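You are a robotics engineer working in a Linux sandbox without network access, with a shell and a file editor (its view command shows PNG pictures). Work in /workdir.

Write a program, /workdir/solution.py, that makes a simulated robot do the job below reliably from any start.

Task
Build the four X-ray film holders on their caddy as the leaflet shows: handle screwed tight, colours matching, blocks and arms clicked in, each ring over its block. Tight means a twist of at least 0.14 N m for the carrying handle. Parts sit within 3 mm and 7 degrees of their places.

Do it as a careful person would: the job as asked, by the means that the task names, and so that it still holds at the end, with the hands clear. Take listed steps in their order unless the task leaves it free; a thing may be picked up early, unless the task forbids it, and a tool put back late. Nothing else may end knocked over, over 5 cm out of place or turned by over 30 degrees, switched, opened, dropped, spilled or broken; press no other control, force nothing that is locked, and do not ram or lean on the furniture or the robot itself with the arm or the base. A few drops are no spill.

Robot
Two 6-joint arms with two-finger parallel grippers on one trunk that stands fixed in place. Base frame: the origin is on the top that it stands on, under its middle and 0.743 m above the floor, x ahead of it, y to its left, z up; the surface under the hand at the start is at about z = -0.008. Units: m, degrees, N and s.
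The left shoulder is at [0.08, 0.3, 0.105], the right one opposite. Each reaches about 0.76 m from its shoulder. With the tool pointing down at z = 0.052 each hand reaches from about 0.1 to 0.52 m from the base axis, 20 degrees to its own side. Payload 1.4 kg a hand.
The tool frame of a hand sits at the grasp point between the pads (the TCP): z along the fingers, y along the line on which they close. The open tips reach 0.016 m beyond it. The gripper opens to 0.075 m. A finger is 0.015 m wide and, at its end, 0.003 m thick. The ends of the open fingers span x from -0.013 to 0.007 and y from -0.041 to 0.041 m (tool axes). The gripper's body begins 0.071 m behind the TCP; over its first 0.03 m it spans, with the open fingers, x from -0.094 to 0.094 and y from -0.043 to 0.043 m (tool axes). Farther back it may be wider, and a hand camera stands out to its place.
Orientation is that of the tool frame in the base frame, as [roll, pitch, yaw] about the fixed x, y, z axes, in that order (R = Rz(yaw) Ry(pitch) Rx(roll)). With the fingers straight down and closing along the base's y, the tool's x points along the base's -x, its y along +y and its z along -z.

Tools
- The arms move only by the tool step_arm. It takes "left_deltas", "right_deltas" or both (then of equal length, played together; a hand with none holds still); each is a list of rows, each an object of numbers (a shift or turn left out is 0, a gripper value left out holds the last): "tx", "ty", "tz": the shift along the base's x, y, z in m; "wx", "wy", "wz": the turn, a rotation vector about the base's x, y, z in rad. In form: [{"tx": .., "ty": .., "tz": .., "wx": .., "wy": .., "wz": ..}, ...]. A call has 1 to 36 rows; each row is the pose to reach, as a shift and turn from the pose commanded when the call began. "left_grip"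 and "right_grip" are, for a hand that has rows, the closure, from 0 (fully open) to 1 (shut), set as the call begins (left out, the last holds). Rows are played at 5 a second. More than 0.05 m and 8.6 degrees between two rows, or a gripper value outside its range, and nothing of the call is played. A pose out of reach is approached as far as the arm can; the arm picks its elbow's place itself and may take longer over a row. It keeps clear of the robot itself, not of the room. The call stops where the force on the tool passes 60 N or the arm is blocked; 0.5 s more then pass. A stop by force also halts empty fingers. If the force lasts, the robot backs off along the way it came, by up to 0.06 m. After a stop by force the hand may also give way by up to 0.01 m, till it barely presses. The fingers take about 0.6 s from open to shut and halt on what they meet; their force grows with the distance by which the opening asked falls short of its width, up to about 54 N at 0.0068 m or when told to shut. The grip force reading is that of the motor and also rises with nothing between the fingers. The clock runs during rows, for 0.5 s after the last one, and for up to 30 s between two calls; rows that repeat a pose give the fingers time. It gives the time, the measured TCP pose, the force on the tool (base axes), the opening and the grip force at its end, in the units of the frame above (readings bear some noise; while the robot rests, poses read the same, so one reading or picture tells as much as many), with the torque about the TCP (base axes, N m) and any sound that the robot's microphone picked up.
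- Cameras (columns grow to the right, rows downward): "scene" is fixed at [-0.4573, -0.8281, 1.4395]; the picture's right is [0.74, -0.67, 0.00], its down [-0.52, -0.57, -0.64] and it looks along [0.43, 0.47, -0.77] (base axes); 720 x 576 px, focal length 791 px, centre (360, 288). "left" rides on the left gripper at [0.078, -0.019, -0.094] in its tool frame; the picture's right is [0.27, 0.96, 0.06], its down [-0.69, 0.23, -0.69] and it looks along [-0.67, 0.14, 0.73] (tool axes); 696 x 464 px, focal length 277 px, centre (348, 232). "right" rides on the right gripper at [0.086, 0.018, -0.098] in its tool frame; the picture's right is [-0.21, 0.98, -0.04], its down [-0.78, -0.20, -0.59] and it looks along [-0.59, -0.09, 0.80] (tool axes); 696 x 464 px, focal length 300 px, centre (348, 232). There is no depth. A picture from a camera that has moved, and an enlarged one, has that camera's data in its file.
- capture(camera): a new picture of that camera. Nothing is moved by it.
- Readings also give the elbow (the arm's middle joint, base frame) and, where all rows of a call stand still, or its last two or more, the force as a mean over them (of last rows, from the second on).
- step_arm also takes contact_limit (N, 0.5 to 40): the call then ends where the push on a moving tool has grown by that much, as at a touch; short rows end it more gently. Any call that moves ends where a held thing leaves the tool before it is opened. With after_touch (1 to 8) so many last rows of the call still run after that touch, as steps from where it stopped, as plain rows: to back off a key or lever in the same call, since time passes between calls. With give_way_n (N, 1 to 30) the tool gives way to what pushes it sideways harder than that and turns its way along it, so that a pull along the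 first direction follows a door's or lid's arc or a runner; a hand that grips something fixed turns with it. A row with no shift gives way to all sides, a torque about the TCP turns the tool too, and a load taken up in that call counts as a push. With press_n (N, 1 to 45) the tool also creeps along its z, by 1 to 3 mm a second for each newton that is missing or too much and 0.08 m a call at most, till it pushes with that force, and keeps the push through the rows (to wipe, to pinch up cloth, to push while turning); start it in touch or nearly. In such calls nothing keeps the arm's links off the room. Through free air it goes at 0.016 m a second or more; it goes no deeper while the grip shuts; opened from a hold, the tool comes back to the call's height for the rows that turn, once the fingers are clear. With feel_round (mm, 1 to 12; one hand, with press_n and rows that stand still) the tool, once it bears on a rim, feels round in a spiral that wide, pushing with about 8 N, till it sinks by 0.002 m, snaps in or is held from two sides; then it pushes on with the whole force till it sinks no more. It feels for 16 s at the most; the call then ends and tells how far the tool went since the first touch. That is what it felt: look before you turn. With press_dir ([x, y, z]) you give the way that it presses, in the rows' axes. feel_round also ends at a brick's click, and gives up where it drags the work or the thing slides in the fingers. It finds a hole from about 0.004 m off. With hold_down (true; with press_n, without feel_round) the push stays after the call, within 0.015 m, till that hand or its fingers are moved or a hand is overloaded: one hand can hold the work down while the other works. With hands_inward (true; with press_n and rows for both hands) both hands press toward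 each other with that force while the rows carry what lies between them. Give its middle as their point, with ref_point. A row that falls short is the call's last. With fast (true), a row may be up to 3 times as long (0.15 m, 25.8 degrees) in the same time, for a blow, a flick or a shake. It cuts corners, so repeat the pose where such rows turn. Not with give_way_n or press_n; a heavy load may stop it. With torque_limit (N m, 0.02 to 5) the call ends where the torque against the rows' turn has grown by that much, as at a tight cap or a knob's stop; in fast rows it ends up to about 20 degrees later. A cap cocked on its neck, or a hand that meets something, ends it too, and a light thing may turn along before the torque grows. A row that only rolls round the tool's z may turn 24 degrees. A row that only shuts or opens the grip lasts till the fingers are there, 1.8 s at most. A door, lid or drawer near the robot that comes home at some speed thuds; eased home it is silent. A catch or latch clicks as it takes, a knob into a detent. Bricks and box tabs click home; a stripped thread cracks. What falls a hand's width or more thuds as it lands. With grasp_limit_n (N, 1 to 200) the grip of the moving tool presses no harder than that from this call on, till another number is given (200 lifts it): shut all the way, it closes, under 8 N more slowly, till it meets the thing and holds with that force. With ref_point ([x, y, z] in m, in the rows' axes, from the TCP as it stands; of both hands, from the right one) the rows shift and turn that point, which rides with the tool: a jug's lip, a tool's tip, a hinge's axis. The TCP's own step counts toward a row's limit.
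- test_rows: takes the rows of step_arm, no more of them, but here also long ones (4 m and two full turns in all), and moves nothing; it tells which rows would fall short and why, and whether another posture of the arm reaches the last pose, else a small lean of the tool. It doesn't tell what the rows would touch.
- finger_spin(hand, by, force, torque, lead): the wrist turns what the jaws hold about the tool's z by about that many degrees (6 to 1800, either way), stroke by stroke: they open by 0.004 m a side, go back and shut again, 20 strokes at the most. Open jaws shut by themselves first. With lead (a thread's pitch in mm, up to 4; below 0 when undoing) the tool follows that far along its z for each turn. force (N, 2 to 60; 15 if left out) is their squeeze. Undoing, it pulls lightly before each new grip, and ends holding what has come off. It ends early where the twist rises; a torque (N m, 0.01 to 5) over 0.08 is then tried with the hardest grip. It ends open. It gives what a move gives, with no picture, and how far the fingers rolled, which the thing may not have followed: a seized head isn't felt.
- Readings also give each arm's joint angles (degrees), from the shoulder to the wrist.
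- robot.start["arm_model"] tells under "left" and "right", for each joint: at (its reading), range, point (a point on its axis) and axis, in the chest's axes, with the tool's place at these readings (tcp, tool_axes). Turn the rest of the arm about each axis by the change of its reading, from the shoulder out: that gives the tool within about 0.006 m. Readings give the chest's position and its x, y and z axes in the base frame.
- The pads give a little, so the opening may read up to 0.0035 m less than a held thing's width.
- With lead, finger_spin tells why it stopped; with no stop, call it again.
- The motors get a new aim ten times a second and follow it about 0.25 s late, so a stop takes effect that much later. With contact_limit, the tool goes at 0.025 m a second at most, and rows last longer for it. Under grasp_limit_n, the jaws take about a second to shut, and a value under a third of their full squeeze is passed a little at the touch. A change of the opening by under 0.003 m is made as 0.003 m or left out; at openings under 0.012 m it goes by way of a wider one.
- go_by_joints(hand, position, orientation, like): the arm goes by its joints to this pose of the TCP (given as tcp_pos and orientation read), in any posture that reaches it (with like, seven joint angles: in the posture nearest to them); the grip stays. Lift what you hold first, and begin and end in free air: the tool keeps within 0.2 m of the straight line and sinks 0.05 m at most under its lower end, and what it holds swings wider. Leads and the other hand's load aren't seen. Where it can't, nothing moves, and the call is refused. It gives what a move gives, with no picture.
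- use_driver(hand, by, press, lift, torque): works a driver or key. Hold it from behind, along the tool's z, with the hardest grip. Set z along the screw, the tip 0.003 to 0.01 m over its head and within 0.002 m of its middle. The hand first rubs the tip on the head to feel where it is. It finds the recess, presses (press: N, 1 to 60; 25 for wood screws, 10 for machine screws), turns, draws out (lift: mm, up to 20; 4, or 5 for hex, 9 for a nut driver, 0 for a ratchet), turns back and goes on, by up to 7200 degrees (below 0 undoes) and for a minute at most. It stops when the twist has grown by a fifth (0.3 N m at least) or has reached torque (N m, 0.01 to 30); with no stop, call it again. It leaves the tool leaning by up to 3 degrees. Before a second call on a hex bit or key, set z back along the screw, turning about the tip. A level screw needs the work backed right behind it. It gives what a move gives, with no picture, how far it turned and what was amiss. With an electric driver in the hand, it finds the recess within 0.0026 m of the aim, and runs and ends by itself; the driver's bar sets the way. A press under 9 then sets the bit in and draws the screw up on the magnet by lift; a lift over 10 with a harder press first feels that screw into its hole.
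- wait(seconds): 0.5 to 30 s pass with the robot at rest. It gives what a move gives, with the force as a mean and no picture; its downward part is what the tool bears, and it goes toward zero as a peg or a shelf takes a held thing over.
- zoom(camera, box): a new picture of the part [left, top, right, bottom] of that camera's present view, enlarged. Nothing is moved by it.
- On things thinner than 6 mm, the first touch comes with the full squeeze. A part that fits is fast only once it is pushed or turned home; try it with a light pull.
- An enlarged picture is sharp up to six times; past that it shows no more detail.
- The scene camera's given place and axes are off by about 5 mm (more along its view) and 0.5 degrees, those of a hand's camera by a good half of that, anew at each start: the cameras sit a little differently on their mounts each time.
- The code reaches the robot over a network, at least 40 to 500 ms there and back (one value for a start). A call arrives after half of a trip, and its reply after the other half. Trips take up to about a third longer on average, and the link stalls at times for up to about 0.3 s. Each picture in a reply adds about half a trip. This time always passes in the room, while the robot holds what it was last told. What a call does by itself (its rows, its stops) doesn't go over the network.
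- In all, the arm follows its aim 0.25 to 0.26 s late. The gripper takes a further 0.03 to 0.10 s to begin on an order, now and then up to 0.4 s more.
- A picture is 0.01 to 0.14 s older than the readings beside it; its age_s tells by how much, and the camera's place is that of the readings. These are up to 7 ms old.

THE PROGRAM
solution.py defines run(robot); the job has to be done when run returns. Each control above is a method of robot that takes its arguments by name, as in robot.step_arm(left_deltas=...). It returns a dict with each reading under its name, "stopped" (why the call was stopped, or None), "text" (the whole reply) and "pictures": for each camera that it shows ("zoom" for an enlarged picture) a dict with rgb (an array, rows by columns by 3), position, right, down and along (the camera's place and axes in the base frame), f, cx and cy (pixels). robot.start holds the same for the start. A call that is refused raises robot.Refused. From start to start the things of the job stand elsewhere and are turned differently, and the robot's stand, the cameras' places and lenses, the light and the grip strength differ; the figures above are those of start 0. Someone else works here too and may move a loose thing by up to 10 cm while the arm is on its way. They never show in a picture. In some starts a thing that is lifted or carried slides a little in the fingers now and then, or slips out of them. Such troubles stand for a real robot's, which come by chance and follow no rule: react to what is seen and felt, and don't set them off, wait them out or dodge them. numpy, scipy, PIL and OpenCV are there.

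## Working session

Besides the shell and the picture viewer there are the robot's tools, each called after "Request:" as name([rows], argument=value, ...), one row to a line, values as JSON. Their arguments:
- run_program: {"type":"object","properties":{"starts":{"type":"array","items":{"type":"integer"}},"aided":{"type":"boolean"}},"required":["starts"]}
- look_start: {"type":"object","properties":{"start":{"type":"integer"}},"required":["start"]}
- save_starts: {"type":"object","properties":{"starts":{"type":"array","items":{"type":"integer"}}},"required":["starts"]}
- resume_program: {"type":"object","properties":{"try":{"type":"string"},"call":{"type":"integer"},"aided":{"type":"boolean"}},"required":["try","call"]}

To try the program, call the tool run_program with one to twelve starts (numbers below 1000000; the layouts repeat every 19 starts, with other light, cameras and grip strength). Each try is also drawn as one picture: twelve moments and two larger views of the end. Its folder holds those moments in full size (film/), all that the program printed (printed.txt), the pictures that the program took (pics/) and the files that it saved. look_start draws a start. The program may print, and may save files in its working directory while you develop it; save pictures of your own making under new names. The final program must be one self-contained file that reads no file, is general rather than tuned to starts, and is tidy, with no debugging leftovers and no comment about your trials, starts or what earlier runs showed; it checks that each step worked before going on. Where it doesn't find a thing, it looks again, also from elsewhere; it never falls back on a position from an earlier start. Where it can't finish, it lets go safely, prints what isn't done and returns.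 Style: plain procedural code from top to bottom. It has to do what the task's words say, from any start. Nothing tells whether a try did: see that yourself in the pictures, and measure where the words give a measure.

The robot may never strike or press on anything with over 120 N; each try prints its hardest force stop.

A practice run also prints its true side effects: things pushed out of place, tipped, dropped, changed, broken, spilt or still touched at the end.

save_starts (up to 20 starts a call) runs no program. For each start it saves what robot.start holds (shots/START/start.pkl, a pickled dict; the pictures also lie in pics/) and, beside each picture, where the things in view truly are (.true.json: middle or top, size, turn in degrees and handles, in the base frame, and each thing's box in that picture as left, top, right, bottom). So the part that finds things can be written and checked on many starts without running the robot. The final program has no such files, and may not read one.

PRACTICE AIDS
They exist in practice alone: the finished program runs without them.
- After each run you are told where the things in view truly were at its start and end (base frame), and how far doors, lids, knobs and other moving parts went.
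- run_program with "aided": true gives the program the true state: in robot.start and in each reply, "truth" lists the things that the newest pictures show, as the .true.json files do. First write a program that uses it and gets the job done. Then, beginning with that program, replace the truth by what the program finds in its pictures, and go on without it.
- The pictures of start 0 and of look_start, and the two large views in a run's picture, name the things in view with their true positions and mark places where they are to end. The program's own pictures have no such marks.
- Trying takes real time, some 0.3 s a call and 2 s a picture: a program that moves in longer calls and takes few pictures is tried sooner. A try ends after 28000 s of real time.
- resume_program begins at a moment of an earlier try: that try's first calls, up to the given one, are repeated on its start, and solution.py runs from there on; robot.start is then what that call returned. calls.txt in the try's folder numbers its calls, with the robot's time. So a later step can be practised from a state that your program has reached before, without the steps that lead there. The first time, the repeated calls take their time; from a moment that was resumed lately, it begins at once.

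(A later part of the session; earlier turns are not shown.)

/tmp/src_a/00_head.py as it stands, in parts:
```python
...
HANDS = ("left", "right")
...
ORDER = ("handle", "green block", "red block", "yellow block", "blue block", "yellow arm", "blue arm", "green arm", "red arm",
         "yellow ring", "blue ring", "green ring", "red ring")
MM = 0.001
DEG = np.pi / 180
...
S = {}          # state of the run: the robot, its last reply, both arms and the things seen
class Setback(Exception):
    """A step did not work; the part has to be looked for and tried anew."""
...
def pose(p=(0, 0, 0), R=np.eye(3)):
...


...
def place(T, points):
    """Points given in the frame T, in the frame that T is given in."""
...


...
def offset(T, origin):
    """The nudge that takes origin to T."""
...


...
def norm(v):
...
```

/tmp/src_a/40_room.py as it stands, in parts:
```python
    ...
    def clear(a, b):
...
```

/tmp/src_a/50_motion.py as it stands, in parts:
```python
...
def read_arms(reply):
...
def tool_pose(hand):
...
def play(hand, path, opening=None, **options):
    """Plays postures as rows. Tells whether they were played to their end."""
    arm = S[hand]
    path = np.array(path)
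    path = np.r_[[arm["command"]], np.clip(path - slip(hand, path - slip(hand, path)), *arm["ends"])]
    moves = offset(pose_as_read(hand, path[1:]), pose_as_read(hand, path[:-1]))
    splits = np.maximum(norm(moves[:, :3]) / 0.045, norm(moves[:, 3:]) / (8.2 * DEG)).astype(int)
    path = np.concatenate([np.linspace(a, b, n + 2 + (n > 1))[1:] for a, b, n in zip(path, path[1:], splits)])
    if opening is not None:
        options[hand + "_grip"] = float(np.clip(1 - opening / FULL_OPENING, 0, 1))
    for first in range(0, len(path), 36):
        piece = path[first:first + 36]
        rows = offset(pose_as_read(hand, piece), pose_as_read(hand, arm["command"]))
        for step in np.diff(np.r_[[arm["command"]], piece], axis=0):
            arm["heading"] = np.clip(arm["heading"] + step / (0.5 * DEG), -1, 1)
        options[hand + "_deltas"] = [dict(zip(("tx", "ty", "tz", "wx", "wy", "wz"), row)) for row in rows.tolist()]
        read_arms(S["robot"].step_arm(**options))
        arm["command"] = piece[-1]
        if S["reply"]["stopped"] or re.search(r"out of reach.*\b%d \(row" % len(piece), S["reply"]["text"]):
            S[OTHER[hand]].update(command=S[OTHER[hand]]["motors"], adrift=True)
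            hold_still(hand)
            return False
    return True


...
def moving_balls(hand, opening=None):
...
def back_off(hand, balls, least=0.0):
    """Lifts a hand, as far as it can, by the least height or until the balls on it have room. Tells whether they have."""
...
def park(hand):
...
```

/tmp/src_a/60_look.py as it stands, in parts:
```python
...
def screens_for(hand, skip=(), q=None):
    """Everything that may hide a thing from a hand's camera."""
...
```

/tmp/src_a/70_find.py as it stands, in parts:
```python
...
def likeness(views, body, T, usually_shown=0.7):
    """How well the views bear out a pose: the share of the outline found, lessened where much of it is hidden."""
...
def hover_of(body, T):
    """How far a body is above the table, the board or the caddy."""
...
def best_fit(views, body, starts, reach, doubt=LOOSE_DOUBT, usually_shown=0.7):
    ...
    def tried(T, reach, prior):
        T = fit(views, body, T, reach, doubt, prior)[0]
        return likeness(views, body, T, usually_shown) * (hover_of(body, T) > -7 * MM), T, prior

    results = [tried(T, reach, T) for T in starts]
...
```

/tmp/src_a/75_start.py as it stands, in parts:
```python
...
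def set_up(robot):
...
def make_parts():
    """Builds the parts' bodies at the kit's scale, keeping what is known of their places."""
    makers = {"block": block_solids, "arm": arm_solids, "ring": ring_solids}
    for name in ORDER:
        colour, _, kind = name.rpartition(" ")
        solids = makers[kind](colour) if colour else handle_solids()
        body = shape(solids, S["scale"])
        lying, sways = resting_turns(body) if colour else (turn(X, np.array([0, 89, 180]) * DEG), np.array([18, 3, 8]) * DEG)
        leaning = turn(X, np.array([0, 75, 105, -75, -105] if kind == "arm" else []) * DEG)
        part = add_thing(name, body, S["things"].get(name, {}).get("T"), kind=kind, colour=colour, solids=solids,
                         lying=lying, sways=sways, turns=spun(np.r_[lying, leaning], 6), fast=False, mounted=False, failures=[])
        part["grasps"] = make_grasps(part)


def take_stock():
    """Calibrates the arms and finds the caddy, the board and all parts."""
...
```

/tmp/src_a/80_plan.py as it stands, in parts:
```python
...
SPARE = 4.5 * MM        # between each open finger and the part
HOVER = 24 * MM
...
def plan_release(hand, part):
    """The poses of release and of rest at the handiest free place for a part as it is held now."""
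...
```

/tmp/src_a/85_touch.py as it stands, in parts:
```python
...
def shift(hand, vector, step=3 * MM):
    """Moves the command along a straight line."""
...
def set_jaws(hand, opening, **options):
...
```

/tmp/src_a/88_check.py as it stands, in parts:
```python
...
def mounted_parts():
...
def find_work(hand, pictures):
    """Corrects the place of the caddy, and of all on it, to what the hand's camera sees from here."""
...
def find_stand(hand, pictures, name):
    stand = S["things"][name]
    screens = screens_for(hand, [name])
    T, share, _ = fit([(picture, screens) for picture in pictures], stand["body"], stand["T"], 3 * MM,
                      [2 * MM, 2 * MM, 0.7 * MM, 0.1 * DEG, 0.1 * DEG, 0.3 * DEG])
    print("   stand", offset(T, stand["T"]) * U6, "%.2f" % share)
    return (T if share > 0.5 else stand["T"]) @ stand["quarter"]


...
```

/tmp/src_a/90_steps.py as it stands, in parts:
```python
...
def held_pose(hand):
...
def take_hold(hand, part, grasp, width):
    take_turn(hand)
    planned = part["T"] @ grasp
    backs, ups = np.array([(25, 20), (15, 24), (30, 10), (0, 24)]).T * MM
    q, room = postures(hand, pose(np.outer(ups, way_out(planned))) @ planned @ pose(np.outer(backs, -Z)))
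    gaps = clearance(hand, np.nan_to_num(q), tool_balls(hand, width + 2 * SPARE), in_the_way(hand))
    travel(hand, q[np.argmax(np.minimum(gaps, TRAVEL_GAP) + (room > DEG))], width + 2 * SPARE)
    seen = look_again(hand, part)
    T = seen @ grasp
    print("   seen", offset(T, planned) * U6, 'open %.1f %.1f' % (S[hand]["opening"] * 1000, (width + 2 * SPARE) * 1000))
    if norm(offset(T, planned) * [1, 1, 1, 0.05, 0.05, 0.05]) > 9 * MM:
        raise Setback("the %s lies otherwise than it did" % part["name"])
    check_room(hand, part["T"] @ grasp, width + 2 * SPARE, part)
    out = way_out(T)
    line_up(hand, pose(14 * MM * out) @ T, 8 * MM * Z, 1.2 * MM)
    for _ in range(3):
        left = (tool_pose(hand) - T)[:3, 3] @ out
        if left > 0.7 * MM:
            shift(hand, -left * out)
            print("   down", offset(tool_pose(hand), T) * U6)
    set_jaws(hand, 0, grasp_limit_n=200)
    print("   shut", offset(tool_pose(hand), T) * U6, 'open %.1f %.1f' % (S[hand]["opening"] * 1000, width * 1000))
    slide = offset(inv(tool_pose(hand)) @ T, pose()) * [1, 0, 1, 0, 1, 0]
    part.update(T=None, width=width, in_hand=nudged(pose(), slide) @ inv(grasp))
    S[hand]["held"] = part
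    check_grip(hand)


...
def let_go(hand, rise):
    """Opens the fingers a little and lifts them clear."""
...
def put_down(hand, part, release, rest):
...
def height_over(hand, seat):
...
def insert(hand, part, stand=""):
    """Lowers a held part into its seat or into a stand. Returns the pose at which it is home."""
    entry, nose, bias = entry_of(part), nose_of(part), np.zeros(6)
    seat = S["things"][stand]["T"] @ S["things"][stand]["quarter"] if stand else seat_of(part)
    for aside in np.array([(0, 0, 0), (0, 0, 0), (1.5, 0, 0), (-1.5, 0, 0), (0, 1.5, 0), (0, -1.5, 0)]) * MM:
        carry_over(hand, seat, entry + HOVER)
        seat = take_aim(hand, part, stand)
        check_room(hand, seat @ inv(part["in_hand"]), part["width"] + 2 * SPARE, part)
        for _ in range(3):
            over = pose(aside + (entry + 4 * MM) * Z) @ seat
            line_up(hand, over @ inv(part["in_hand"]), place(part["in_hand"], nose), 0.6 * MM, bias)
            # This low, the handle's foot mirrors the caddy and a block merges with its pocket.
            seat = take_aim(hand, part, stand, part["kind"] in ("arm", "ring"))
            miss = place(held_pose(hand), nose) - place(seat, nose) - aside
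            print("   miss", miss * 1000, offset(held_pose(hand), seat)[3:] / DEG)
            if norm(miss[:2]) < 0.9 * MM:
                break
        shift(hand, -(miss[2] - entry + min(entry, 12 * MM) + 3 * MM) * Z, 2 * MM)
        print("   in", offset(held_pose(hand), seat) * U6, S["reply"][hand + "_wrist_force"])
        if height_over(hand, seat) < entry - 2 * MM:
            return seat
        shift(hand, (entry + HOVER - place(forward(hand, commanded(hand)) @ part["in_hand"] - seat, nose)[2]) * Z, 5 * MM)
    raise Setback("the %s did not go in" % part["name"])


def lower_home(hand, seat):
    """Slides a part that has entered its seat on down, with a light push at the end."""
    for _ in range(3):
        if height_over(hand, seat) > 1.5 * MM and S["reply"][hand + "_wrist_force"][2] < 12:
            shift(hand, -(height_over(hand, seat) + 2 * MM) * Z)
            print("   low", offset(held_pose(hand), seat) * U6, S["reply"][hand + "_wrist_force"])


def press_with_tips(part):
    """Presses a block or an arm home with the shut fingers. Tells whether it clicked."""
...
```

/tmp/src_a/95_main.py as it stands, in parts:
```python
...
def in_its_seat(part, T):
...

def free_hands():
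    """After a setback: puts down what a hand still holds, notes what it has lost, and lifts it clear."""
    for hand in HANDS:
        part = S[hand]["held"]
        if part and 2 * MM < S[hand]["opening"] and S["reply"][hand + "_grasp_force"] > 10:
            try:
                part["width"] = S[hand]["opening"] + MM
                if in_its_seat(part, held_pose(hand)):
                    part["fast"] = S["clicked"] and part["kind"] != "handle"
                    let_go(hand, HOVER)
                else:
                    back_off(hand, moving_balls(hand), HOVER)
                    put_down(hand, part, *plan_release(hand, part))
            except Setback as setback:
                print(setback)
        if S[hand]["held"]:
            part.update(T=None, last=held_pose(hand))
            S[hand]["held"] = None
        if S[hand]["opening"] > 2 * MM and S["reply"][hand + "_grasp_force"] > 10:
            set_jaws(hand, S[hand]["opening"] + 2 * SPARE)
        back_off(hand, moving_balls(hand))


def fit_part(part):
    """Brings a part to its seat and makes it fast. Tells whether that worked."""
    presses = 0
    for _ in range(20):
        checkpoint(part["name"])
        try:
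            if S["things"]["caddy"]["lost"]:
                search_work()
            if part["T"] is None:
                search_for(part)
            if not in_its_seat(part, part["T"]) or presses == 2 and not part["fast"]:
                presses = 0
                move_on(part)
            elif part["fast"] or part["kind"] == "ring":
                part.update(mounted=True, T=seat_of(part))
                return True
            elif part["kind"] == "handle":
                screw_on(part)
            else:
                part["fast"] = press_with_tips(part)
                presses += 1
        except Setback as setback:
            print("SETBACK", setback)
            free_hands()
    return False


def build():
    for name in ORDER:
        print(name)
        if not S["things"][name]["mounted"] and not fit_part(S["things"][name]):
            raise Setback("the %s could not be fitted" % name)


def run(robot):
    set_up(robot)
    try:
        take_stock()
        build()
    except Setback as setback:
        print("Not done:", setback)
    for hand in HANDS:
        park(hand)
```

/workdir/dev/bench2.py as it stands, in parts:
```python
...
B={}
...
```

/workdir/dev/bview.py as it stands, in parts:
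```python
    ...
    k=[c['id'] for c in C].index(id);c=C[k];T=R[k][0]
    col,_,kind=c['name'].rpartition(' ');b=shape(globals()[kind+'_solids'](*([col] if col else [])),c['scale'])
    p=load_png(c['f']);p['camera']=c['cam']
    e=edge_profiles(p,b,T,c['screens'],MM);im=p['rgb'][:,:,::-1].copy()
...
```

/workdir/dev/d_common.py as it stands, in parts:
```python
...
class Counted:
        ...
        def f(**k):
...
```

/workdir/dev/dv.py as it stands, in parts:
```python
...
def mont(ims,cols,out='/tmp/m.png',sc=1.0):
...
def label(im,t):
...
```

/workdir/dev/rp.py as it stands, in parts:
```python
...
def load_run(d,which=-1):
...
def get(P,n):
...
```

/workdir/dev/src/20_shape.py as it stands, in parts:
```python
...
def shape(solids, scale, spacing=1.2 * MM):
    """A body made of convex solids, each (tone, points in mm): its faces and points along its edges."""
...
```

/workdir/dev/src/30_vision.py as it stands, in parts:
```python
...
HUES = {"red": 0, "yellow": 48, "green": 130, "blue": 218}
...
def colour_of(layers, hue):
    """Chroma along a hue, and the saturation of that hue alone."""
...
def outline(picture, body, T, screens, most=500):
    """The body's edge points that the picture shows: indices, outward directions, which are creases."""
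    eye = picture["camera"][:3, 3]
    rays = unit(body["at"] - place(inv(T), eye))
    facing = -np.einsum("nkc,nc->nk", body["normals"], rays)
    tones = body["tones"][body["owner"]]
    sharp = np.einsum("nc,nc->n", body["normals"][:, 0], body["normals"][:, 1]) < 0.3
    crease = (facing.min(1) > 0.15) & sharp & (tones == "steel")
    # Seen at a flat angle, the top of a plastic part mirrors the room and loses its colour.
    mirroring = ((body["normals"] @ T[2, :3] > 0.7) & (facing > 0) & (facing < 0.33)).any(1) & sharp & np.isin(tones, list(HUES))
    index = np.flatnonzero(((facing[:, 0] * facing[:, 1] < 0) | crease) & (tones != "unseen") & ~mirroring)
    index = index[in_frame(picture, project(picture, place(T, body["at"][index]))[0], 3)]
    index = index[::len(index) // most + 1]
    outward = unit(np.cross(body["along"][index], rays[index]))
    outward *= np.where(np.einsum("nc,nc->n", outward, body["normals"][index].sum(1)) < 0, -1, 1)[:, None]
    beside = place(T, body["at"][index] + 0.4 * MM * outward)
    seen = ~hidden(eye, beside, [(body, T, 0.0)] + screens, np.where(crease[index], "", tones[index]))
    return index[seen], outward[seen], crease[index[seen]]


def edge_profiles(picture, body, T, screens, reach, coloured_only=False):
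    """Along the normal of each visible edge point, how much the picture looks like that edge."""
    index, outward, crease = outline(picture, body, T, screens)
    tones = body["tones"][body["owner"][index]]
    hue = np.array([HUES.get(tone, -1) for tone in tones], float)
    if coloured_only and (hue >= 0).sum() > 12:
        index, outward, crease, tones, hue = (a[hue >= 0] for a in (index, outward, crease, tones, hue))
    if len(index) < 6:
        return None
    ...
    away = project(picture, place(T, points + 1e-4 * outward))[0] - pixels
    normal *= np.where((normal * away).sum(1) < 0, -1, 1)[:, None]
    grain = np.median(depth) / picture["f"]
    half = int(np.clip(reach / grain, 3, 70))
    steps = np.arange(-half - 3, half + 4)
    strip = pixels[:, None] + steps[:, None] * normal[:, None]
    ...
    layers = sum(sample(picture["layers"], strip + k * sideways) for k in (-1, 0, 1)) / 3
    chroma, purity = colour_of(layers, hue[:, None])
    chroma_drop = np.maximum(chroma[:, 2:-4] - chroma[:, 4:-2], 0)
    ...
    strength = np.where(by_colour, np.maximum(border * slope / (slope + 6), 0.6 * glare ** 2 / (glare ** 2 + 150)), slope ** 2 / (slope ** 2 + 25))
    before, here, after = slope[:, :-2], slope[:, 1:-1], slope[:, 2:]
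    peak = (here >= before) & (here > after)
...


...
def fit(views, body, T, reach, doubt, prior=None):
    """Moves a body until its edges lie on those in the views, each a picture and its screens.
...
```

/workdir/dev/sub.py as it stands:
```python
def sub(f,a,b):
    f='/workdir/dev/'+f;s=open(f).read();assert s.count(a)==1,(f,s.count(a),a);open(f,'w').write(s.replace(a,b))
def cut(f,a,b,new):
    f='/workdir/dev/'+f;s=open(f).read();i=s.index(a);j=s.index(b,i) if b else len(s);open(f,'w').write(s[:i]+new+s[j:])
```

View /tmp/m.png

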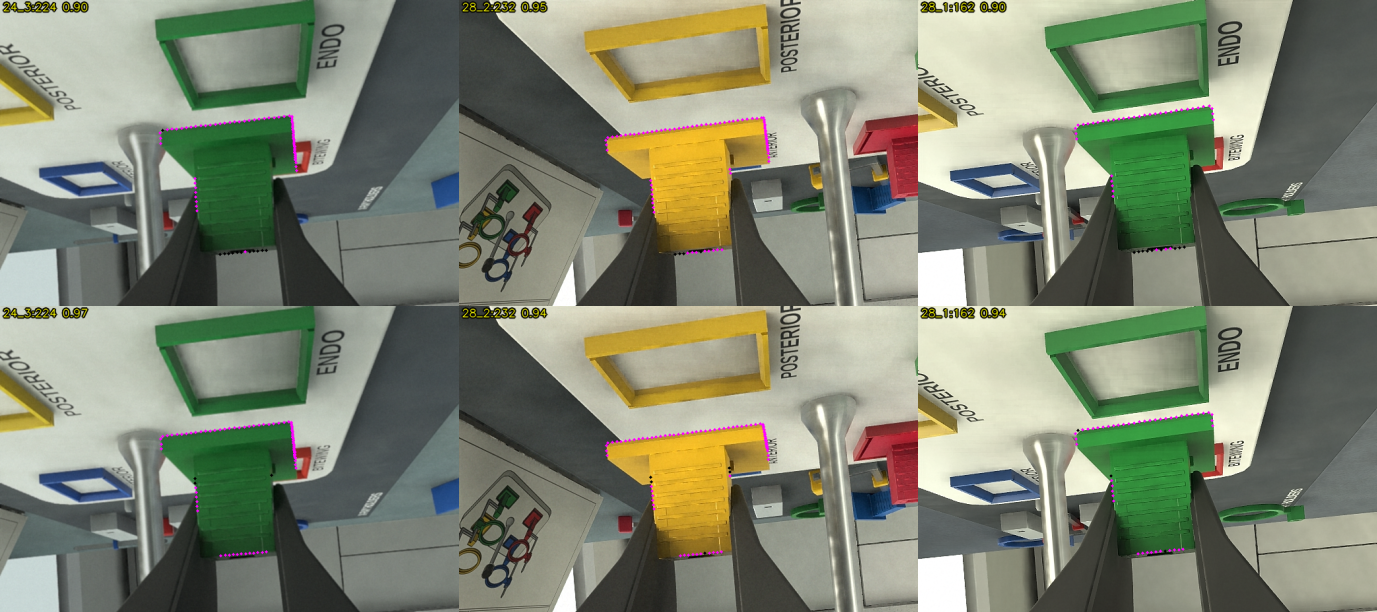

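```bash
cd /workdir/dev; python3 - <<'EOF'
from sub import *
sub('src/30_vision.py','''    # Seen at a flat angle, the top of a plastic part mirrors the room and loses its colour.
    mirroring = ((body["normals"] @ T[2, :3] > 0.7) & (facing > 0) & (facing < 0.33)).any(1) & sharp & np.isin(tones, list(HUES))
''','''    # Seen at a flat angle, the top of a ring mirrors the room and loses its colour.
    mirroring = ((body["normals"] @ T[2, :3] > 0.7) & (facing > 0) & (facing < 0.33)).any(1) & body.get("is ring", False)
''')
sub('src/75_start.py','''        body = shape(solids, S["scale"])
''','''        body = {**shape(solids, S["scale"]), "is ring": kind == "ring"}
''')
sub('bench2.py',"c['scale'])\n    return B[k]","c['scale']);B[k]['is ring']=kind=='ring'\n    return B[k]")
sub('bview.py',"c['scale'])\n","c['scale']);b['is ring']=kind=='ring'\n")
cut('src/30_vision.py','    chroma, purity = colour_of(layers, hue[:, None])','    before, here, after','''    slope, strength = edge_strengths(layers, hue[:, None], tones[:, None] == "white")
''')
sub('src/30_vision.py','def edge_profiles(','''def edge_strengths(layers, hue, white):
    """Along strips that run out of a body, the slope of its colour or brightness, and how much that is like its edge."""
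    chroma, purity = colour_of(layers, hue)
    inner, outer = purity[:, :-6], purity[:, 6:]
    change = layers[:, 2:-4] - layers[:, 4:-2]
    dimming = np.maximum(change[..., 3], 0)
    glare = np.clip((layers[:, :-6, 3] - 185) / 35, 0, 1) * dimming * (outer < 0.12)
    fading = np.maximum(chroma[:, 2:-4] - chroma[:, 4:-2], 0) + 0.5 * glare
    border = np.clip((inner - 1.3 * outer - 0.02) / 0.15, 0, 1) * np.clip((inner - 0.08) / 0.14, 0, 1)
    by_colour = np.maximum(border * fading / (fading + 6), 0.6 * glare ** 2 / (glare ** 2 + 150))
    contrast = np.where(white, dimming, norm(change * [0.5, 0.5, 0, 1]))
    return np.where(hue >= 0, [fading, by_colour], [contrast, contrast ** 2 / (contrast ** 2 + 25)])


def edge_profiles(''')
EOF
export OMP_NUM_THREADS=1 OPENBLAS_NUM_THREADS=1; python3 bench2.py b a; python3 mont.py /tmp/m.png 3 0.66 $(./pic 028_start6 637 638r) $(./pic 028_start0 605)
```

```text
handle 24 low [0.67 0.81 0.82 0.83 0.84] p10 0.82 | false [0. 0. 0. 0.] | jitter med 0.00 p90 0.00
block 122 low [0.56 0.61 0.76 0.83 0.85] p10 0.92 | false [0.58 0.59 0.63 0.7 ] | jitter med 0.31 p90 0.46
arm 267 low [0.47 0.76 0.81 0.85 0.85] p10 0.91 | false [0.54 0.54 0.57 0.75] | jitter med 0.26 p90 0.86
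ring 145 low [0.27 0.33 0.86 0.88 0.89] p10 0.94 | false [0.27 0.28 0.31 0.31] | jitter med 0.19 p90 0.50
low: 24_17:378/yellowarm=0.47 28_0:234/blueblock=0.56 28_0:236/blueblock=0.61 28_1:678/redring=0.33 28_1:681/redring=0.27 28_8:89/handle=0.67
moved med 0.00 p90 0.12 24_17:378/ arm:12.5(0.21>0.47) 24_2:414/ arm:3.9(0.77>0.96) 24_17:648/ring:2.0(0.74>0.99) 28_6:712/ring:1.4(0.93>0.98) 28_8:654/ring:1.4(0.58>0.90) 28_6:717/ring:1.2(0.94>0.98) 28_1:354/ arm:1.1(0.99>1.00) 24_3:543/ arm:0.9(0.97>0.98) 28_8:650/ring:0.8(0.59>0.91) 28_0:598/ring:0.7(0.99>0.99)
```

View /tmp/m.png

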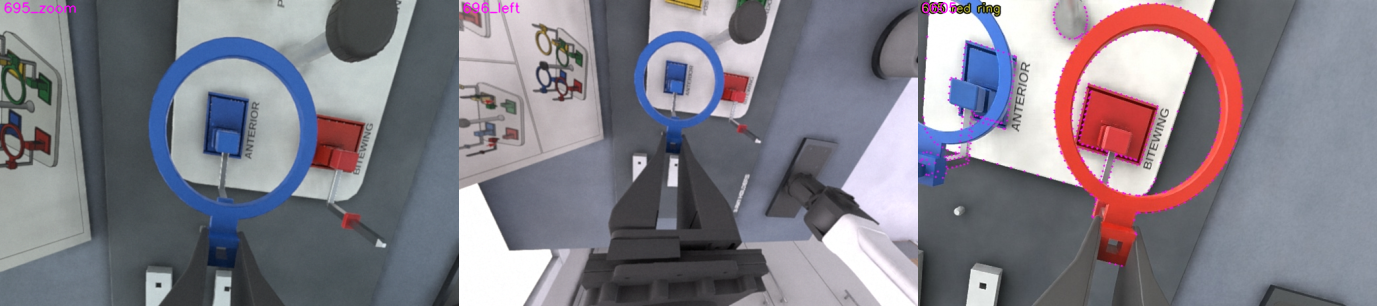

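```bash
cd /workdir/dev; cat > bench3.py <<'EOF'
# find_work / find_stand replay
exec(open('rp.py').read())
import builtins
out=[]
def print(*a): out.append(a)
U6=U;res=[];st=[]
for run in ('028_start0','028_start6','028_start8','028_start1'):
    P=load_run(run,'stock');make_parts();name=None
    for l in open('/workdir/runs/%s/log.txt'%run):
        m=re.match(r' *\d+ +\d+ +(\d+) +(.*)',l)
        if not m: continue
        n,t=int(m[1]),m[2]
        if re.fullmatch(r'handle|\w+ (block|arm|ring)',t):
            if name: S['things'][name]['mounted']=True
            name=t
        if t.startswith('plan') and 'stand' in t: stand=re.search(r'stand \d',t)[0]
        if t[:6] in('work [','stand ') and n in P:
            pics=[get(P,k) for k in (n-1,n) if k in P];h=pics[0]['h']
            try:
                if t[0]=='w': find_work(h,pics)
                else: S['things'][stand]['quarter']=pose();find_stand(h,pics,stand)
            except Setback: pass
            (res if t[0]=='w' else st).append((float(out[-1][2]),run[-1],n,out[-1][1]))
for r in (res,st):
    s=np.array([x[0] for x in r]);builtins.print(len(s),np.percentile(s,[0,5,25,50]),[(x[0],x[1],x[2],x[3][:3].round(1)) for x in sorted(r,key=lambda x:x[0])[:5]])
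pickle.dump((res,st),open('/tmp/b3_%s.pkl'%sys.argv[1],'wb'))
if len(sys.argv)>2:
  for r,r0 in zip((res,st),pickle.load(open('/tmp/b3_%s.pkl'%sys.argv[2],'rb'))):
    d=np.array([norm((a[3]-b[3])[:3]) for a,b in zip(r,r0)]);builtins.print('moved',np.percentile(d,[50,90,100]))
EOF
python3 bench3.py a; python3 - <<'EOF'
from sub import *
sub('src/30_vision.py','''    beside = place(T, body["at"][index] + 0.4 * MM * outward)
''','''    two_pixels = np.clip(2 * norm(T[:3, 3] - eye) / picture["f"], 0.4 * MM, 1.5 * MM)
    beside = place(T, body["at"][index] + two_pixels * outward)
''')
cut('src/88_check.py','    T, share, _ = fit([(picture, screens) for picture in pictures], stand["body"]','    print("   stand"','''    views, doubt = [(picture, screens) for picture in pictures], [2.5 * MM, 2.5 * MM, 1.5 * MM, 0.1 * DEG, 0.1 * DEG, 0.3 * DEG]
    T, share, _ = max((fit(views, stand["body"], stand["T"], reach * MM, doubt) for reach in (3, 5, 8)), key=lambda f: f[1])
''')
EOF
python3 bench3.py b a
```

```text
146 [0.56 0.75 0.86 0.9 ] [(0.56, '6', 638, array([-1.2, -0.4,  0.2])), (0.68, '0', 606, array([-0. ,  0.2,  0.3])), (0.7, '0', 399, array([ 0.7, -1.2,  0.2])), (0.7, '0', 403, array([-0.4,  0.1,  0.5])), (0.7, '0', 602, array([ 0.1, -0.1,  0.3]))]
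35 [0.   0.14 0.98 1.  ] [(0.0, '6', 507, array([0., 0., 0.])), (0.0, '1', 375, array([0., 0., 0.])), (0.2, '8', 313, array([-1.3,  1.8,  0.3])), (0.89, '8', 499, array([2.1, 0.2, 1.1])), (0.9, '8', 510, array([2. , 0.2, 0.9]))]
146 [0.81 0.86 0.91 0.94] [(0.81, '6', 296, array([-0.1,  1. , -0.2])), (0.82, '6', 308, array([-0. , -0.7,  0.1])), (0.83, '0', 606, array([-0. ,  0.2,  0.3])), (0.85, '0', 602, array([ 0.1, -0.1,  0.3])), (0.85, '8', 362, array([-1.3, -0.8, -1.7]))]
35 [0.   0.61 0.99 1.  ] [(0.0, '6', 507, array([0., 0., 0.])), (0.0, '1', 375, array([0., 0., 0.])), (0.87, '8', 313, array([2.1, 0.4, 2.5])), (0.89, '8', 499, array([1.9, 0.2, 1.2])), (0.89, '8', 510, array([1.9, 0.2, 0.9]))]
moved [0.01 0.06 1.33]
moved [0.27 0.79 4.31]
```

```bash
cd /workdir/dev; ./lg 028_start6 228 270 | cut -c1-120; grep -B7 -E "shut \[ *[-0-9.]+ +[-0-9.]+ +-(10.81|7.49)" ../runs/02[48]*/log.txt | cut -d/ -f3- | sed 's/log.txt//' | tr -s ' ' | cut -c1-130
```

```text
231 fit ['blue block'] 0.00 0.00 [166.64 338.05 14.36] up [ 0.01 -0.56 -0.83]
231 fit ['blue block'] 0.95 0.52 [159.97 342.47 9.8 ] up [-0.3 -0.95 0.14]
231 seen [-15.94 9.29 -10.81 -39.33 -73.89 -20.64] open 47.3 47.1
231 SETBACK the blue block lies otherwise than it did
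233 fit ['blue block'] 0.97 0.00 [159.87 342.54 10.67] up [-0.29 -0.95 0.13]
235 fit ['blue block'] 0.74 0.00 [160.91 343.3 10.57] up [-0.28 -0.95 0.12]
235 sweep left [167.2 285.79 7.03] [ 0. 85. 0.] [-0.27 0.5 -0.82]
237 line [-0.6 -0.62 -0.37] [-0.22 0.4 0.45 -0.47 0.63 -0.09] [ 1.14 -2.55 -2.41 4.95 -1.68 1.74]
244 fit ['blue block'] 0.17 0.00 [152.05 400.56 11.66] up [-0.29 -0.96 0.02]
247 fit ['blue block'] 1.00 0.40 [139.01 395.74 6.83] up [ 0.01 -0.99 -0.11]
247 plan left w13 lean -21>+50 tbl(24,-10,t25) [0.1 3.3|0.1 0.0]
249 fit ['blue block'] 0.95 0.00 [138.48 395.35 6.05] up [ 0.03 -0.99 -0.13]
249 seen [-0.57 -0.47 -1.23 0.23 1.55 -0.31] open 21.0 21.4
250 line [-0.09 0.15 -0.4 ] [-0.64 0.17 0.62 -0.46 0.6 -0.56] [ 1.1 -2.76 -2.66 5.42 -1.7 1.7 ]
251 down [ 0.31 -0.25 2.75 -0.01 -0.01 0.02]
252 down [ 0.15 -0.26 2.49 0.31 0.08 -0.07]
253 down [ 0.17 0.67 2.42 0.5 0.08 -0.05]
254 !! {'stopped': 'stopped in row 1 (left hand): the force on the tool passed its limit at 60 N (the readings are fr
255 sync left
255 shut [-1.38 0.02 2.58 0.7 0.56 -0.36] open 11.8 12.4
258 hand [1.98 0.64 0.93 0.4 0.49 0.93] 0.98 0.98 2
259 line [-0.58 1.25 1.49] [-0.51 0.75 0.2 -0.42 0.69 0.63] [ 1.15 -2.12 -2.1 4.21 -1.74 -1.66]
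260 put [-1.84 0.16 1.66 -0.29 0.05 0.07]
263 plan left w20 lean -7>-7 SEAT [0.0 0.2|0.0 0.0]
266 fit ['blue block'] 0.17 0.00 [ 243.72 -107.25 1.43] up [-0.01 -0.04 1. ]
266 fit ['blue block'] 1.00 0.64 [238.5 -99.74 3.08] up [ 0.01 -0. 1. ]
266 seen [-7.75 7.4 2.3 -0.39 0.58 -0.23] open 27.7 28.0
266 SETBACK the blue block lies otherwise than it did
266 plan left w20 lean -14>-15 SEAT [1.1 0.1|0.0 0.0]
268 fit ['blue block'] 0.99 0.00 [238.42 -99.45 3.31] up [0.01 0. 1. ]
268 seen [-0.11 0.27 2.16 -0. -0.1 0.16] open 27.7 28.0
269 line [-0.96 0.23 -3.88] [-0.41 -0.53 0.8 -0.59 0.78 0.58] [ 1.14 -0.24 -3.67 3.9 -1.7 -1.66]
270 down [-0.6 -0.27 2.05 0.09 0.28 0.12]
024_start2/-1011 768 400 in [ 0.05 -0.14 -0.42 0.35 -0.33 0.1 ] [-0.3, -0.6, 2.2]
024_start2/-1018 772 403 plan left w11 lean +52>+53 SEAT [0.5 0.5|0.1 0.2]
024_start2/-1028 783 407 fit ['blue arm'] 0.90 0.00 [ 404.68 -142.74 20.6 ] up [-0.11 0.01 0.99]
024_start2/-1028 783 407 seen [ 1.32 -0.57 2.27 0.34 0.45 -1.19] open 20.0 19.9
024_start2/-1030 786 408 line [-1.05 1. 5.62] [-0.47 1.08 -0.45 -0.06 0.6 0.52] [ 1.12 0.38 -4.8 4.43 -1.71 -1.68]
024_start2/-1031 789 409 line [ 0.76 -0.99 2.55] [-0.46 0.57 0.63 -0.51 0.69 0.41] [ 1.12 0.38 -4.8 4.43 -1.71 -1.68]
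024_start2/-1033 791 410 down [ -0.07 -0.83 -10.37 0.34 0.16 -0.16]
024_start2/:1035 792 411 shut [ -1.57 -1.04 -10.81 0.42 0.5 -0.22] open 9.7 10.9
--
028_start2/- 891 700 361 miss [-0.19 0.51 15.72] [ 0.13 0.15 -0.06]
028_start2/- 894 703 362 in [ 0.44 0.31 1.35 0.31 -0.28 -0.05] [0.3, -0.1, 1.0]
028_start2/- 902 707 365 plan left w11 lean +52>+53 SEAT [0.5 0.5|0.1 0.2]
028_start2/- 913 718 369 fit ['blue arm'] 0.92 0.00 [ 404.3 -142.38 19.71] up [-0.11 0.02 0.99]
028_start2/- 913 718 369 seen [ 1.78 -0.32 1.14 0.89 0.45 -1.14] open 20.0 19.9
028_start2/- 916 721 370 line [-0.45 0.02 3.4 ] [-0.44 0.81 -0.53 0.38 0.63 0.55] [ 1.12 0.46 -4.95 4.51 -1.71 -1.68]
028_start2/- 917 723 371 down [-1.13 1.18 -7.3 0.04 0.28 -0.02]
028_start2/: 919 724 372 shut [-1.13 1.18 -7.49 0.09 0.23 -0.01] open 9.9 10.9
```

```bash
cd /workdir/dev; ./rec 028_start6 250 256 | cut -c1-170; python3 - <<'EOF'
import pickle,glob,re,numpy as np
np.set_printoptions(precision=1,suppress=True,linewidth=200)
A=[]
for d in sorted(glob.glob('/workdir/runs/02[48]_*')):
    rec={r[0]:r for r in pickle.load(open(d+'/rec.pkl','rb'))}
    for l in open(d+'/log.txt'):
        m=re.match(r' *\d+ +\d+ +(\d+) +shut \[ *(\S+) +(\S+) +(\S+)',l)
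        if m:
            n=int(m[1]);n=n if n in rec else n-1
            if n-1 in rec: A.append((rec[n-1][4][2],rec[n][4][2],float(m[4]),np.linalg.norm(rec[n][4][:3])))
A=np.array(A);print(np.percentile(A[:,0],[5,50,90,97]));print(A[np.argsort(-A[:,3])[:10]].T)
EOF
```

```text
250 [-0.8 1.2 2.2 -0.09 0.08 -0.01] 0.021 0.0
251 [-0.1 1. 4.5 -0.06 -0.04 -0.02] 0.0209 0.0
252 [ 0. -0.1 6.2 -0.07 0.05 -0.02] 0.0209 0.1
253 [ 3.4 -2.6 9.8 -0.07 -0.08 -0.05] 0.0208 0.1
254 [-0.7 0.3 0.5 0. -0.02 0. ] 0.0119 54.9
256 [ 1.1 -0.1 -2.1 -0.04 -0.07 -0.02] 0.0118 51.7
[0.7 2.1 7.8 9.8]
[[15.3 13.5 12.4  9.8  9.8  8.5  8.1 10.4  8.8  6.7]
 [13.9 12.3 11.2  9.6  8.9  9.2  7.8  8.5  7.9  6.2]
 [ 2.6  3.2  1.6  2.2  2.1  2.2  3.6  1.6  3.5  1.1]
 [14.3 12.7 11.4  9.7  9.5  9.4  9.1  8.7  8.5  8.2]]
```

```bash
cd /workdir/dev; grep -h -o -E "SETBACK.*" ../runs/02[2-8]*/log.txt | sed -E 's/(green|red|yellow|blue) //' | sort | uniq -c | sort -rn; grep -E "not in the fingers|thud|left the|leaves" ../runs/02[0-8]*/log.txt | cut -c9-150 | head; ./lg 028_start1 160 176 | cut -c1-130; ./lg 028_start1 415 432 | cut -c1-120
```

```text
     21 SETBACK the handle was not found
     20 SETBACK the block can't be held where it lies
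     16 SETBACK no clear way for the left arm
     12 SETBACK the ring was not found
      9 SETBACK the block lies otherwise than it did
      8 SETBACK the arm can't be held where it lies
      7 SETBACK the caddy is not where it was
      5 SETBACK the left arm did not get where it was sent
      3 SETBACK the ring is not where it was
      2 SETBACK the handle did not get tight
      2 SETBACK the block is not seen in the fingers
      1 SETBACK there is no room for the hand at the arm
      1 SETBACK the ring is not seen in the fingers
      1 SETBACK the right arm did not get where it was sent
      1 SETBACK the left arm can't reach that far
      1 SETBACK the handle lies otherwise than it did
      1 SETBACK the arm is not where it was
      1 SETBACK no clear way for the right arm
022_start1/log.txt: 386  310 166    !! {'stopped': 'stopped in row 6 (left hand): the held thing left the tool; the commanded pose is now the 
024_start1/log.txt: 500  394 211    !! {'stopped': 'stopped in row 6 (left hand): the held thing left the tool; the commanded pose is now the 
024_start17/log.txt: 444  327 164    !! {'stopped': 'stopped in row 1 (left hand): the held thing left the tool; the commanded pose is now the
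024_start17/log.txt: 463  337 170    !! {'stopped': 'stopped in row 7 (left hand): the held thing left the tool; the commanded pose is now the
024_start3/log.txt: 441  350 178    !! {'stopped': 'stopped in row 6 (left hand): the held thing left the tool; the commanded pose is now the 
024_start3/log.txt: 462  365 185    !! {'stopped': 'stopped in row 6 (left hand): the held thing left the tool; the commanded pose is now the 
163 hand [-0.46 -0.59 0.1 -0.08 -0.19 -0.94] 0.90 0.90 2
163 work [0.35 1.24 0.25 0.01 0.01 0.2 ] 0.98
164 line [-1.07 -1.16 -0.71] [-0.44 0.38 0.43 -0.64 0.73 0.14] [ 1.08 -1.98 -2.64 4.63 -1.69 -1.72]
165 line [0.54 0.1 1.1 ] [-0.56 0.49 0.62 -0.74 0.98 0.1 ] [ 1.08 -1.98 -2.64 4.63 -1.69 -1.72]
167 work [ 0.56 -0.34 -0.17 -0.04 -0.03 -0.1 ] 0.95
167 miss [0.06 0.35 9.97] [-0.09 -0.19 -0.01]
168 in [-0.37 0.2 1.45 0.48 0.01 -0.12] [-1.0, -1.8, 5.9]
169 push 12 [-0.94 -1.61 -1.73 -0.72 0.15 -0.16] [0.0, -0.3, 11.6]
170 push 22 [-3.48 -5.2 -7.81 -1.71 0.94 -0.32] [1.1, 0.6, 18.7]
171 push 30 [-3.6 -6.61 -9.56 -2.19 1.11 -0.49] [0.4, -0.1, 26.8]
172 push 37 [ -3.22 -7.81 -10.53 -2.54 1.03 -0.59] [-0.6, 0.5, 34.0]
173 !! {'stopped': 'stopped in row 7 (right hand): the arm was blocked; the commanded pose is now the measured one', 
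174 sync right
415 fit ['blue arm'] 0.96 0.00 [409.54 35. 41.6 ] up [-0.04 0.01 1. ]
415 seat [ 0.16 1.16 0.8 -1.94 0.69 0.88]
417 work [ 0.04 0.47 -0.3 -0.01 -0.01 0.22] 0.88
418 line [-1.4 -1.16 -4.44] [-0.43 -0.61 0.83 -1.05 0.54 0.17] [ 1.08 -0. -4.08 4.08 -1.69 -1.72]
419 line [-0.36 0.85 -2.13] [-0.59 -0.67 0.7 -0.71 0.62 0.43] [ 1.08 -0. -4.08 4.08 -1.69 -1.72]
420 tips [-0.25 0.43 3.54 0.38 -0.48 0.16] [2.5, 2.3, 5.0]
421 push 12 [-1.68 -0.76 -1.98 -0.41 0.19 0.13] [-0.8, -1.2, 11.0]
422 push 22 [-3.54 -2.53 -4.82 -1.19 0.75 0.18] [0.2, -1.1, 20.3]
423 !! {'heard': 'snap', 'stops so far': 1}
423 push 30 [ -4.62 -5.04 -12.5 -2.06 1.62 0.14] [1.7, 0.4, 27.7]
425 green arm
425 plan right w11 lean +45>-45 stand 2 [0.8 4.0|0.4 0.3]
428 fit ['green arm'] 0.52 0.00 [ 350.3 -194.89 2.21] up [-0.07 0.99 0.09]
428 fit ['green arm'] 0.53 0.40 [ 350.43 -194.94 2.18] up [-0.07 0.99 0.09]
428 SETBACK the green arm is not where it was
431 fit ['green arm'] 0.95 0.00 [ 353.78 -195.78 6.1 ] up [-0.07 1. -0. ]
```

```bash
cd /workdir/dev; for a in "022_start1 163 168" "024_start17 158 172" "024_start3 174 180"; do echo "# $a"; ./lg $a | cut -c1-110; done; ./show 2 0.7 028_start1 428 428r
```

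```text
# 022_start1 163 168
166 !! {'stopped': 'stopped in row 6 (left hand): the held thing left the tool; the commanded pose is now the 
# 024_start17 158 172
164 !! {'stopped': 'stopped in row 1 (left hand): the held thing left the tool; the commanded pose is now the 
165 sync left
170 !! {'stopped': 'stopped in row 7 (left hand): the held thing left the tool; the commanded pose is now the 
171 sync left
# 024_start3 174 180
178 !! {'stopped': 'stopped in row 6 (left hand): the held thing left the tool; the commanded pose is now the 
179 sync left
```

View /tmp/m.png

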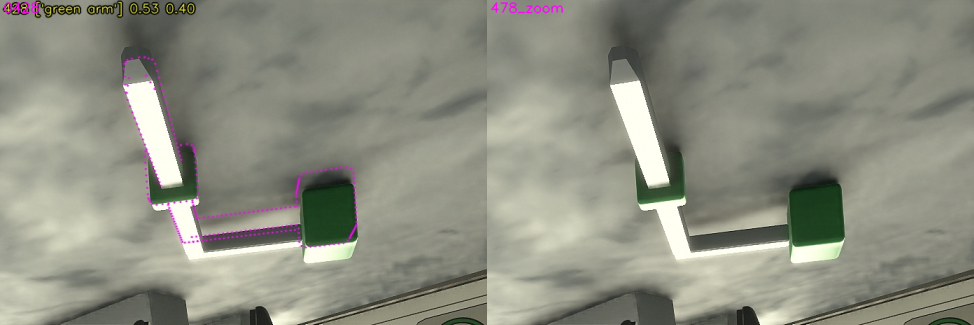

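```bash
cd /workdir/dev; python3 - <<'EOF'
from sub import *
sub('src/70_find.py','''        return likeness(views, body, T, usually_shown) * (hover_of(body, T) > -7 * MM), T, prior
''','''        above_floor = np.interp(hover_of(body, T), [-25 * MM, -6 * MM], [0, 1])
        return likeness(views, body, T, usually_shown) * above_floor, T, prior
''')
sub('src/90_steps.py','''    if norm(offset(T, planned) * [1, 1, 1, 0.05, 0.05, 0.05]) > 9 * MM:
        raise''','''    if norm(offset(part["T"] @ grasp, planned) * [1, 1, 1, 0.05, 0.05, 0.05]) > 9 * MM:
        part["failures"] = []
        raise''')
sub('src/90_steps.py','''    for _ in range(3):
        left = (tool_pose(hand) - T)[:3, 3] @ out
        if left > 0.7 * MM:
            shift(hand, -left * out)
''','''    for share in (0.6, 1, 1, 1):
        left = (tool_pose(hand) - T)[:3, 3] @ out
        if left < -3 * MM or left > 0.7 * MM and (left > 4 * MM or S["reply"][hand + "_wrist_force"][2] < 6):
            shift(hand, -share * left * out)
''')
sub('src/90_steps.py','if height_over(hand, seat) < entry - 2 * MM:','if height_over(hand, seat) < entry - min(0.42 * entry, 7 * MM):')
sub('src/90_steps.py','''            print("   low", offset(held_pose(hand), seat) * U6, S["reply"][hand + "_wrist_force"])
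''','''            print("   low", offset(held_pose(hand), seat) * U6, S["reply"][hand + "_wrist_force"])
    if height_over(hand, seat) > 7 * MM:
        raise Setback("the %s did not go all the way in" % S[hand]["held"]["name"])
''')
cut('src/95_main.py','def free_hands','def fit_part','''def grips(hand):
    return S[hand]["opening"] > 2 * MM and S["reply"][hand + "_grasp_force"] > 10


def get_rid_of(hand, part):
    """Leaves a held part in its seat if it is there, and otherwise puts it down at a free place."""
    part["width"] = S[hand]["opening"] + MM
    if in_its_seat(part, held_pose(hand)):
        part["fast"] = S["clicked"] and part["kind"] != "handle"
        let_go(hand, HOVER)
    else:
        back_off(hand, moving_balls(hand), HOVER)
        put_down(hand, part, *plan_release(hand, part))


def free_hands():
    """After a setback: puts down what a hand still holds, notes what it has lost, and lifts it clear."""
    for hand in HANDS:
        for _ in range(3):
            try:
                if S[hand]["held"] and grips(hand):
                    get_rid_of(hand, S[hand]["held"])
            except Setback as setback:
                print(setback)
        if S[hand]["held"]:
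            S[hand]["held"].update(T=None, last=held_pose(hand))
            S[hand]["held"] = None
        if grips(hand):
            set_jaws(hand, S[hand]["opening"] + 2 * SPARE)
        back_off(hand, moving_balls(hand))


''')
cut('src/95_main.py','def build',None,'''def build():
    for name in ORDER:
        print(name)
        if not fit_part(S["things"][name]):
            raise Setback("the %s could not be fitted" % name)


def run(robot):
    try:
        set_up(robot)
        take_stock()
        build()
    except Setback as setback:
        print("Gave up because", setback)
        print("Not fitted:", ", ".join(ORDER[len(mounted_parts()):]))
    for hand in HANDS * 2:
        try:
            park(hand)
        except Setback as setback:
            print(setback)
''')
sub('src/50_motion.py','''        read_arms(S["robot"].step_arm(**options))
''','''        try:
            read_arms(S["robot"].step_arm(**options))
        except S["robot"].Refused as refusal:
            print("Refused:", refusal)
            return False
''')
EOF
cat > t2.py <<'EOF'
exec(open('rp.py').read())
P=load_run('028_start7',-1)
ns=[n for n in sorted(P) if 106<n<160 and 'zoom' not in P[n][0]];print(ns)
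views=[];ims=[]
for n in ns:
    p=get(P,n);views.append((p,screens_for(p['h'])));ims.append(label(p['rgb'][:,:,::-1].copy(),str(n)))
mont(ims[:12],4,sc=0.5)
EOF
python3 t2.py; grep "fit" ../runs/028_start7/log.txt | awk '$3>105 && $3<220' | cut -c11-100 | tr -s ' '
```

```text
[111, 113, 117, 119, 124, 126, 130, 132, 137, 139, 143, 145, 150, 152, 154, 156]
107 fit ['handle'] 0.29 0.00 [349.83 16.45 13.94] up [0.04 0.04 1. ]
109 fit ['handle'] 0.31 0.22 [347.89 23.8 65.08] up [-0.14 0.18 0.97]
113 fit ['handle'] 0.63 0.00 [259.05 37.99 -0.8 ] up [ 0.07 -0.01 1. ]
115 fit ['handle'] 0.45 0.00 [254.95 39.38 3.94] up [ 0.1 -0.01 1. ]
119 fit ['handle'] 0.79 0.51 [506.12 -33.91 -0.12] up [0. 0.98 0.2 ]
122 fit ['handle'] 0.38 0.28 [501.73 -36.79 -4.53] up [-0.1 0.99 0.1 ]
126 fit ['handle'] 0.68 0.64 [519.99 -36.87 0.74] up [0. 0.98 0.2 ]
128 fit ['handle'] 0.41 0.35 [523.27 -36.78 -7.43] up [0.08 0.98 0.18]
132 fit ['handle'] 0.65 0.60 [320.32 29.03 144.36] up [ 0.04 0.02 -1. ]
135 fit ['handle'] 0.30 0.00 [322.87 31.69 135.31] up [ 0.08 -0.05 -1. ]
139 fit ['handle'] 0.67 0.54 [318.73 29.61 142.08] up [-0.02 0.02 -1. ]
141 fit ['handle'] 0.44 0.00 [316.22 23.67 137.02] up [ 0.09 -0.13 -0.99]
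145 fit ['handle'] 0.55 0.52 [218.63 292.75 3.8 ] up [0. 1. 0.08]
147 fit ['handle'] 0.47 0.00 [221.58 291.29 10.77] up [-0.17 0.98 0.08]
152 fit ['handle'] 0.67 0.48 [ 116.15 -186.51 -2.05] up [ 0. 1. -0.]
156 fit ['handle'] 0.63 0.42 [ 114.6 -187.57 -4.45] up [0.01 1. 0.07]
159 fit ['handle'] 0.44 0.00 [352.27 18.36 6.51] up [ 0.15 -0.1 0.98]
161 fit ['handle'] 0.29 0.00 [348.75 8.08 62.82] up [ 0.08 -0.17 0.98]
165 fit ['handle'] 0.56 0.00 [281.73 47.39 9.38] up [-0.03 0.08 1. ]
167 fit ['handle'] 0.52 0.32 [278.6 44.39 17.8 ] up [ 0.06 -0.09 0.99]
171 fit ['handle'] 0.64 0.58 [518.34 32.9 -4.73] up [0.01 1. 0. ]
173 fit ['handle'] 0.45 0.31 [524.87 38.27 9.82] up [-0.06 1. -0.06]
178 fit ['handle'] 0.64 0.58 [ 514.8 -173.3 2.17] up [-0. 1. -0.04]
180 fit ['handle'] 0.30 0.00 [ 517.29 -169.21 0.89] up [ 0.05 1. -0.03]
184 fit ['handle'] 0.68 0.43 [508.01 -19.71 -1.37] up [-0. 1. 0.05]
186 fit ['handle'] 0.40 0.00 [504.5 -21.51 3.34] up [-0.07 0.98 0.17]
191 fit ['handle'] 0.67 0.53 [508.58 176.27 -1.14] up [-0.01 1. 0.02]
193 fit ['handle'] 0.57 0.00 [508.66 171.77 7.27] up [-0.07 1. -0.01]
197 fit ['handle'] 0.73 0.65 [222.18 312.82 122.8 ] up [-0.04 -0.03 -1. ]
199 fit ['handle'] 0.48 0.29 [208.88 309.99 139.64] up [-0.15 0.09 -0.98]
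204 fit ['handle'] 0.73 0.65 [222.32 313.13 123.11] up [-0.04 -0.03 -1. ]
207 fit ['handle'] 0.27 0.00 [218.44 315.77 130.12] up [-0.13 0.01 -0.99]
212 fit ['handle'] 0.46 0.41 [418.09 -39.01 20.19] up [0. 1. 0.03]
215 fit ['handle'] 0.29 0.22 [419.3 -40.59 29.42] up [ 0.11 0.99 -0.08]
218 fit ['handle'] 0.44 0.21 [342.75 27.46 19.43] up [ 0.07 -0.05 1. ]
```

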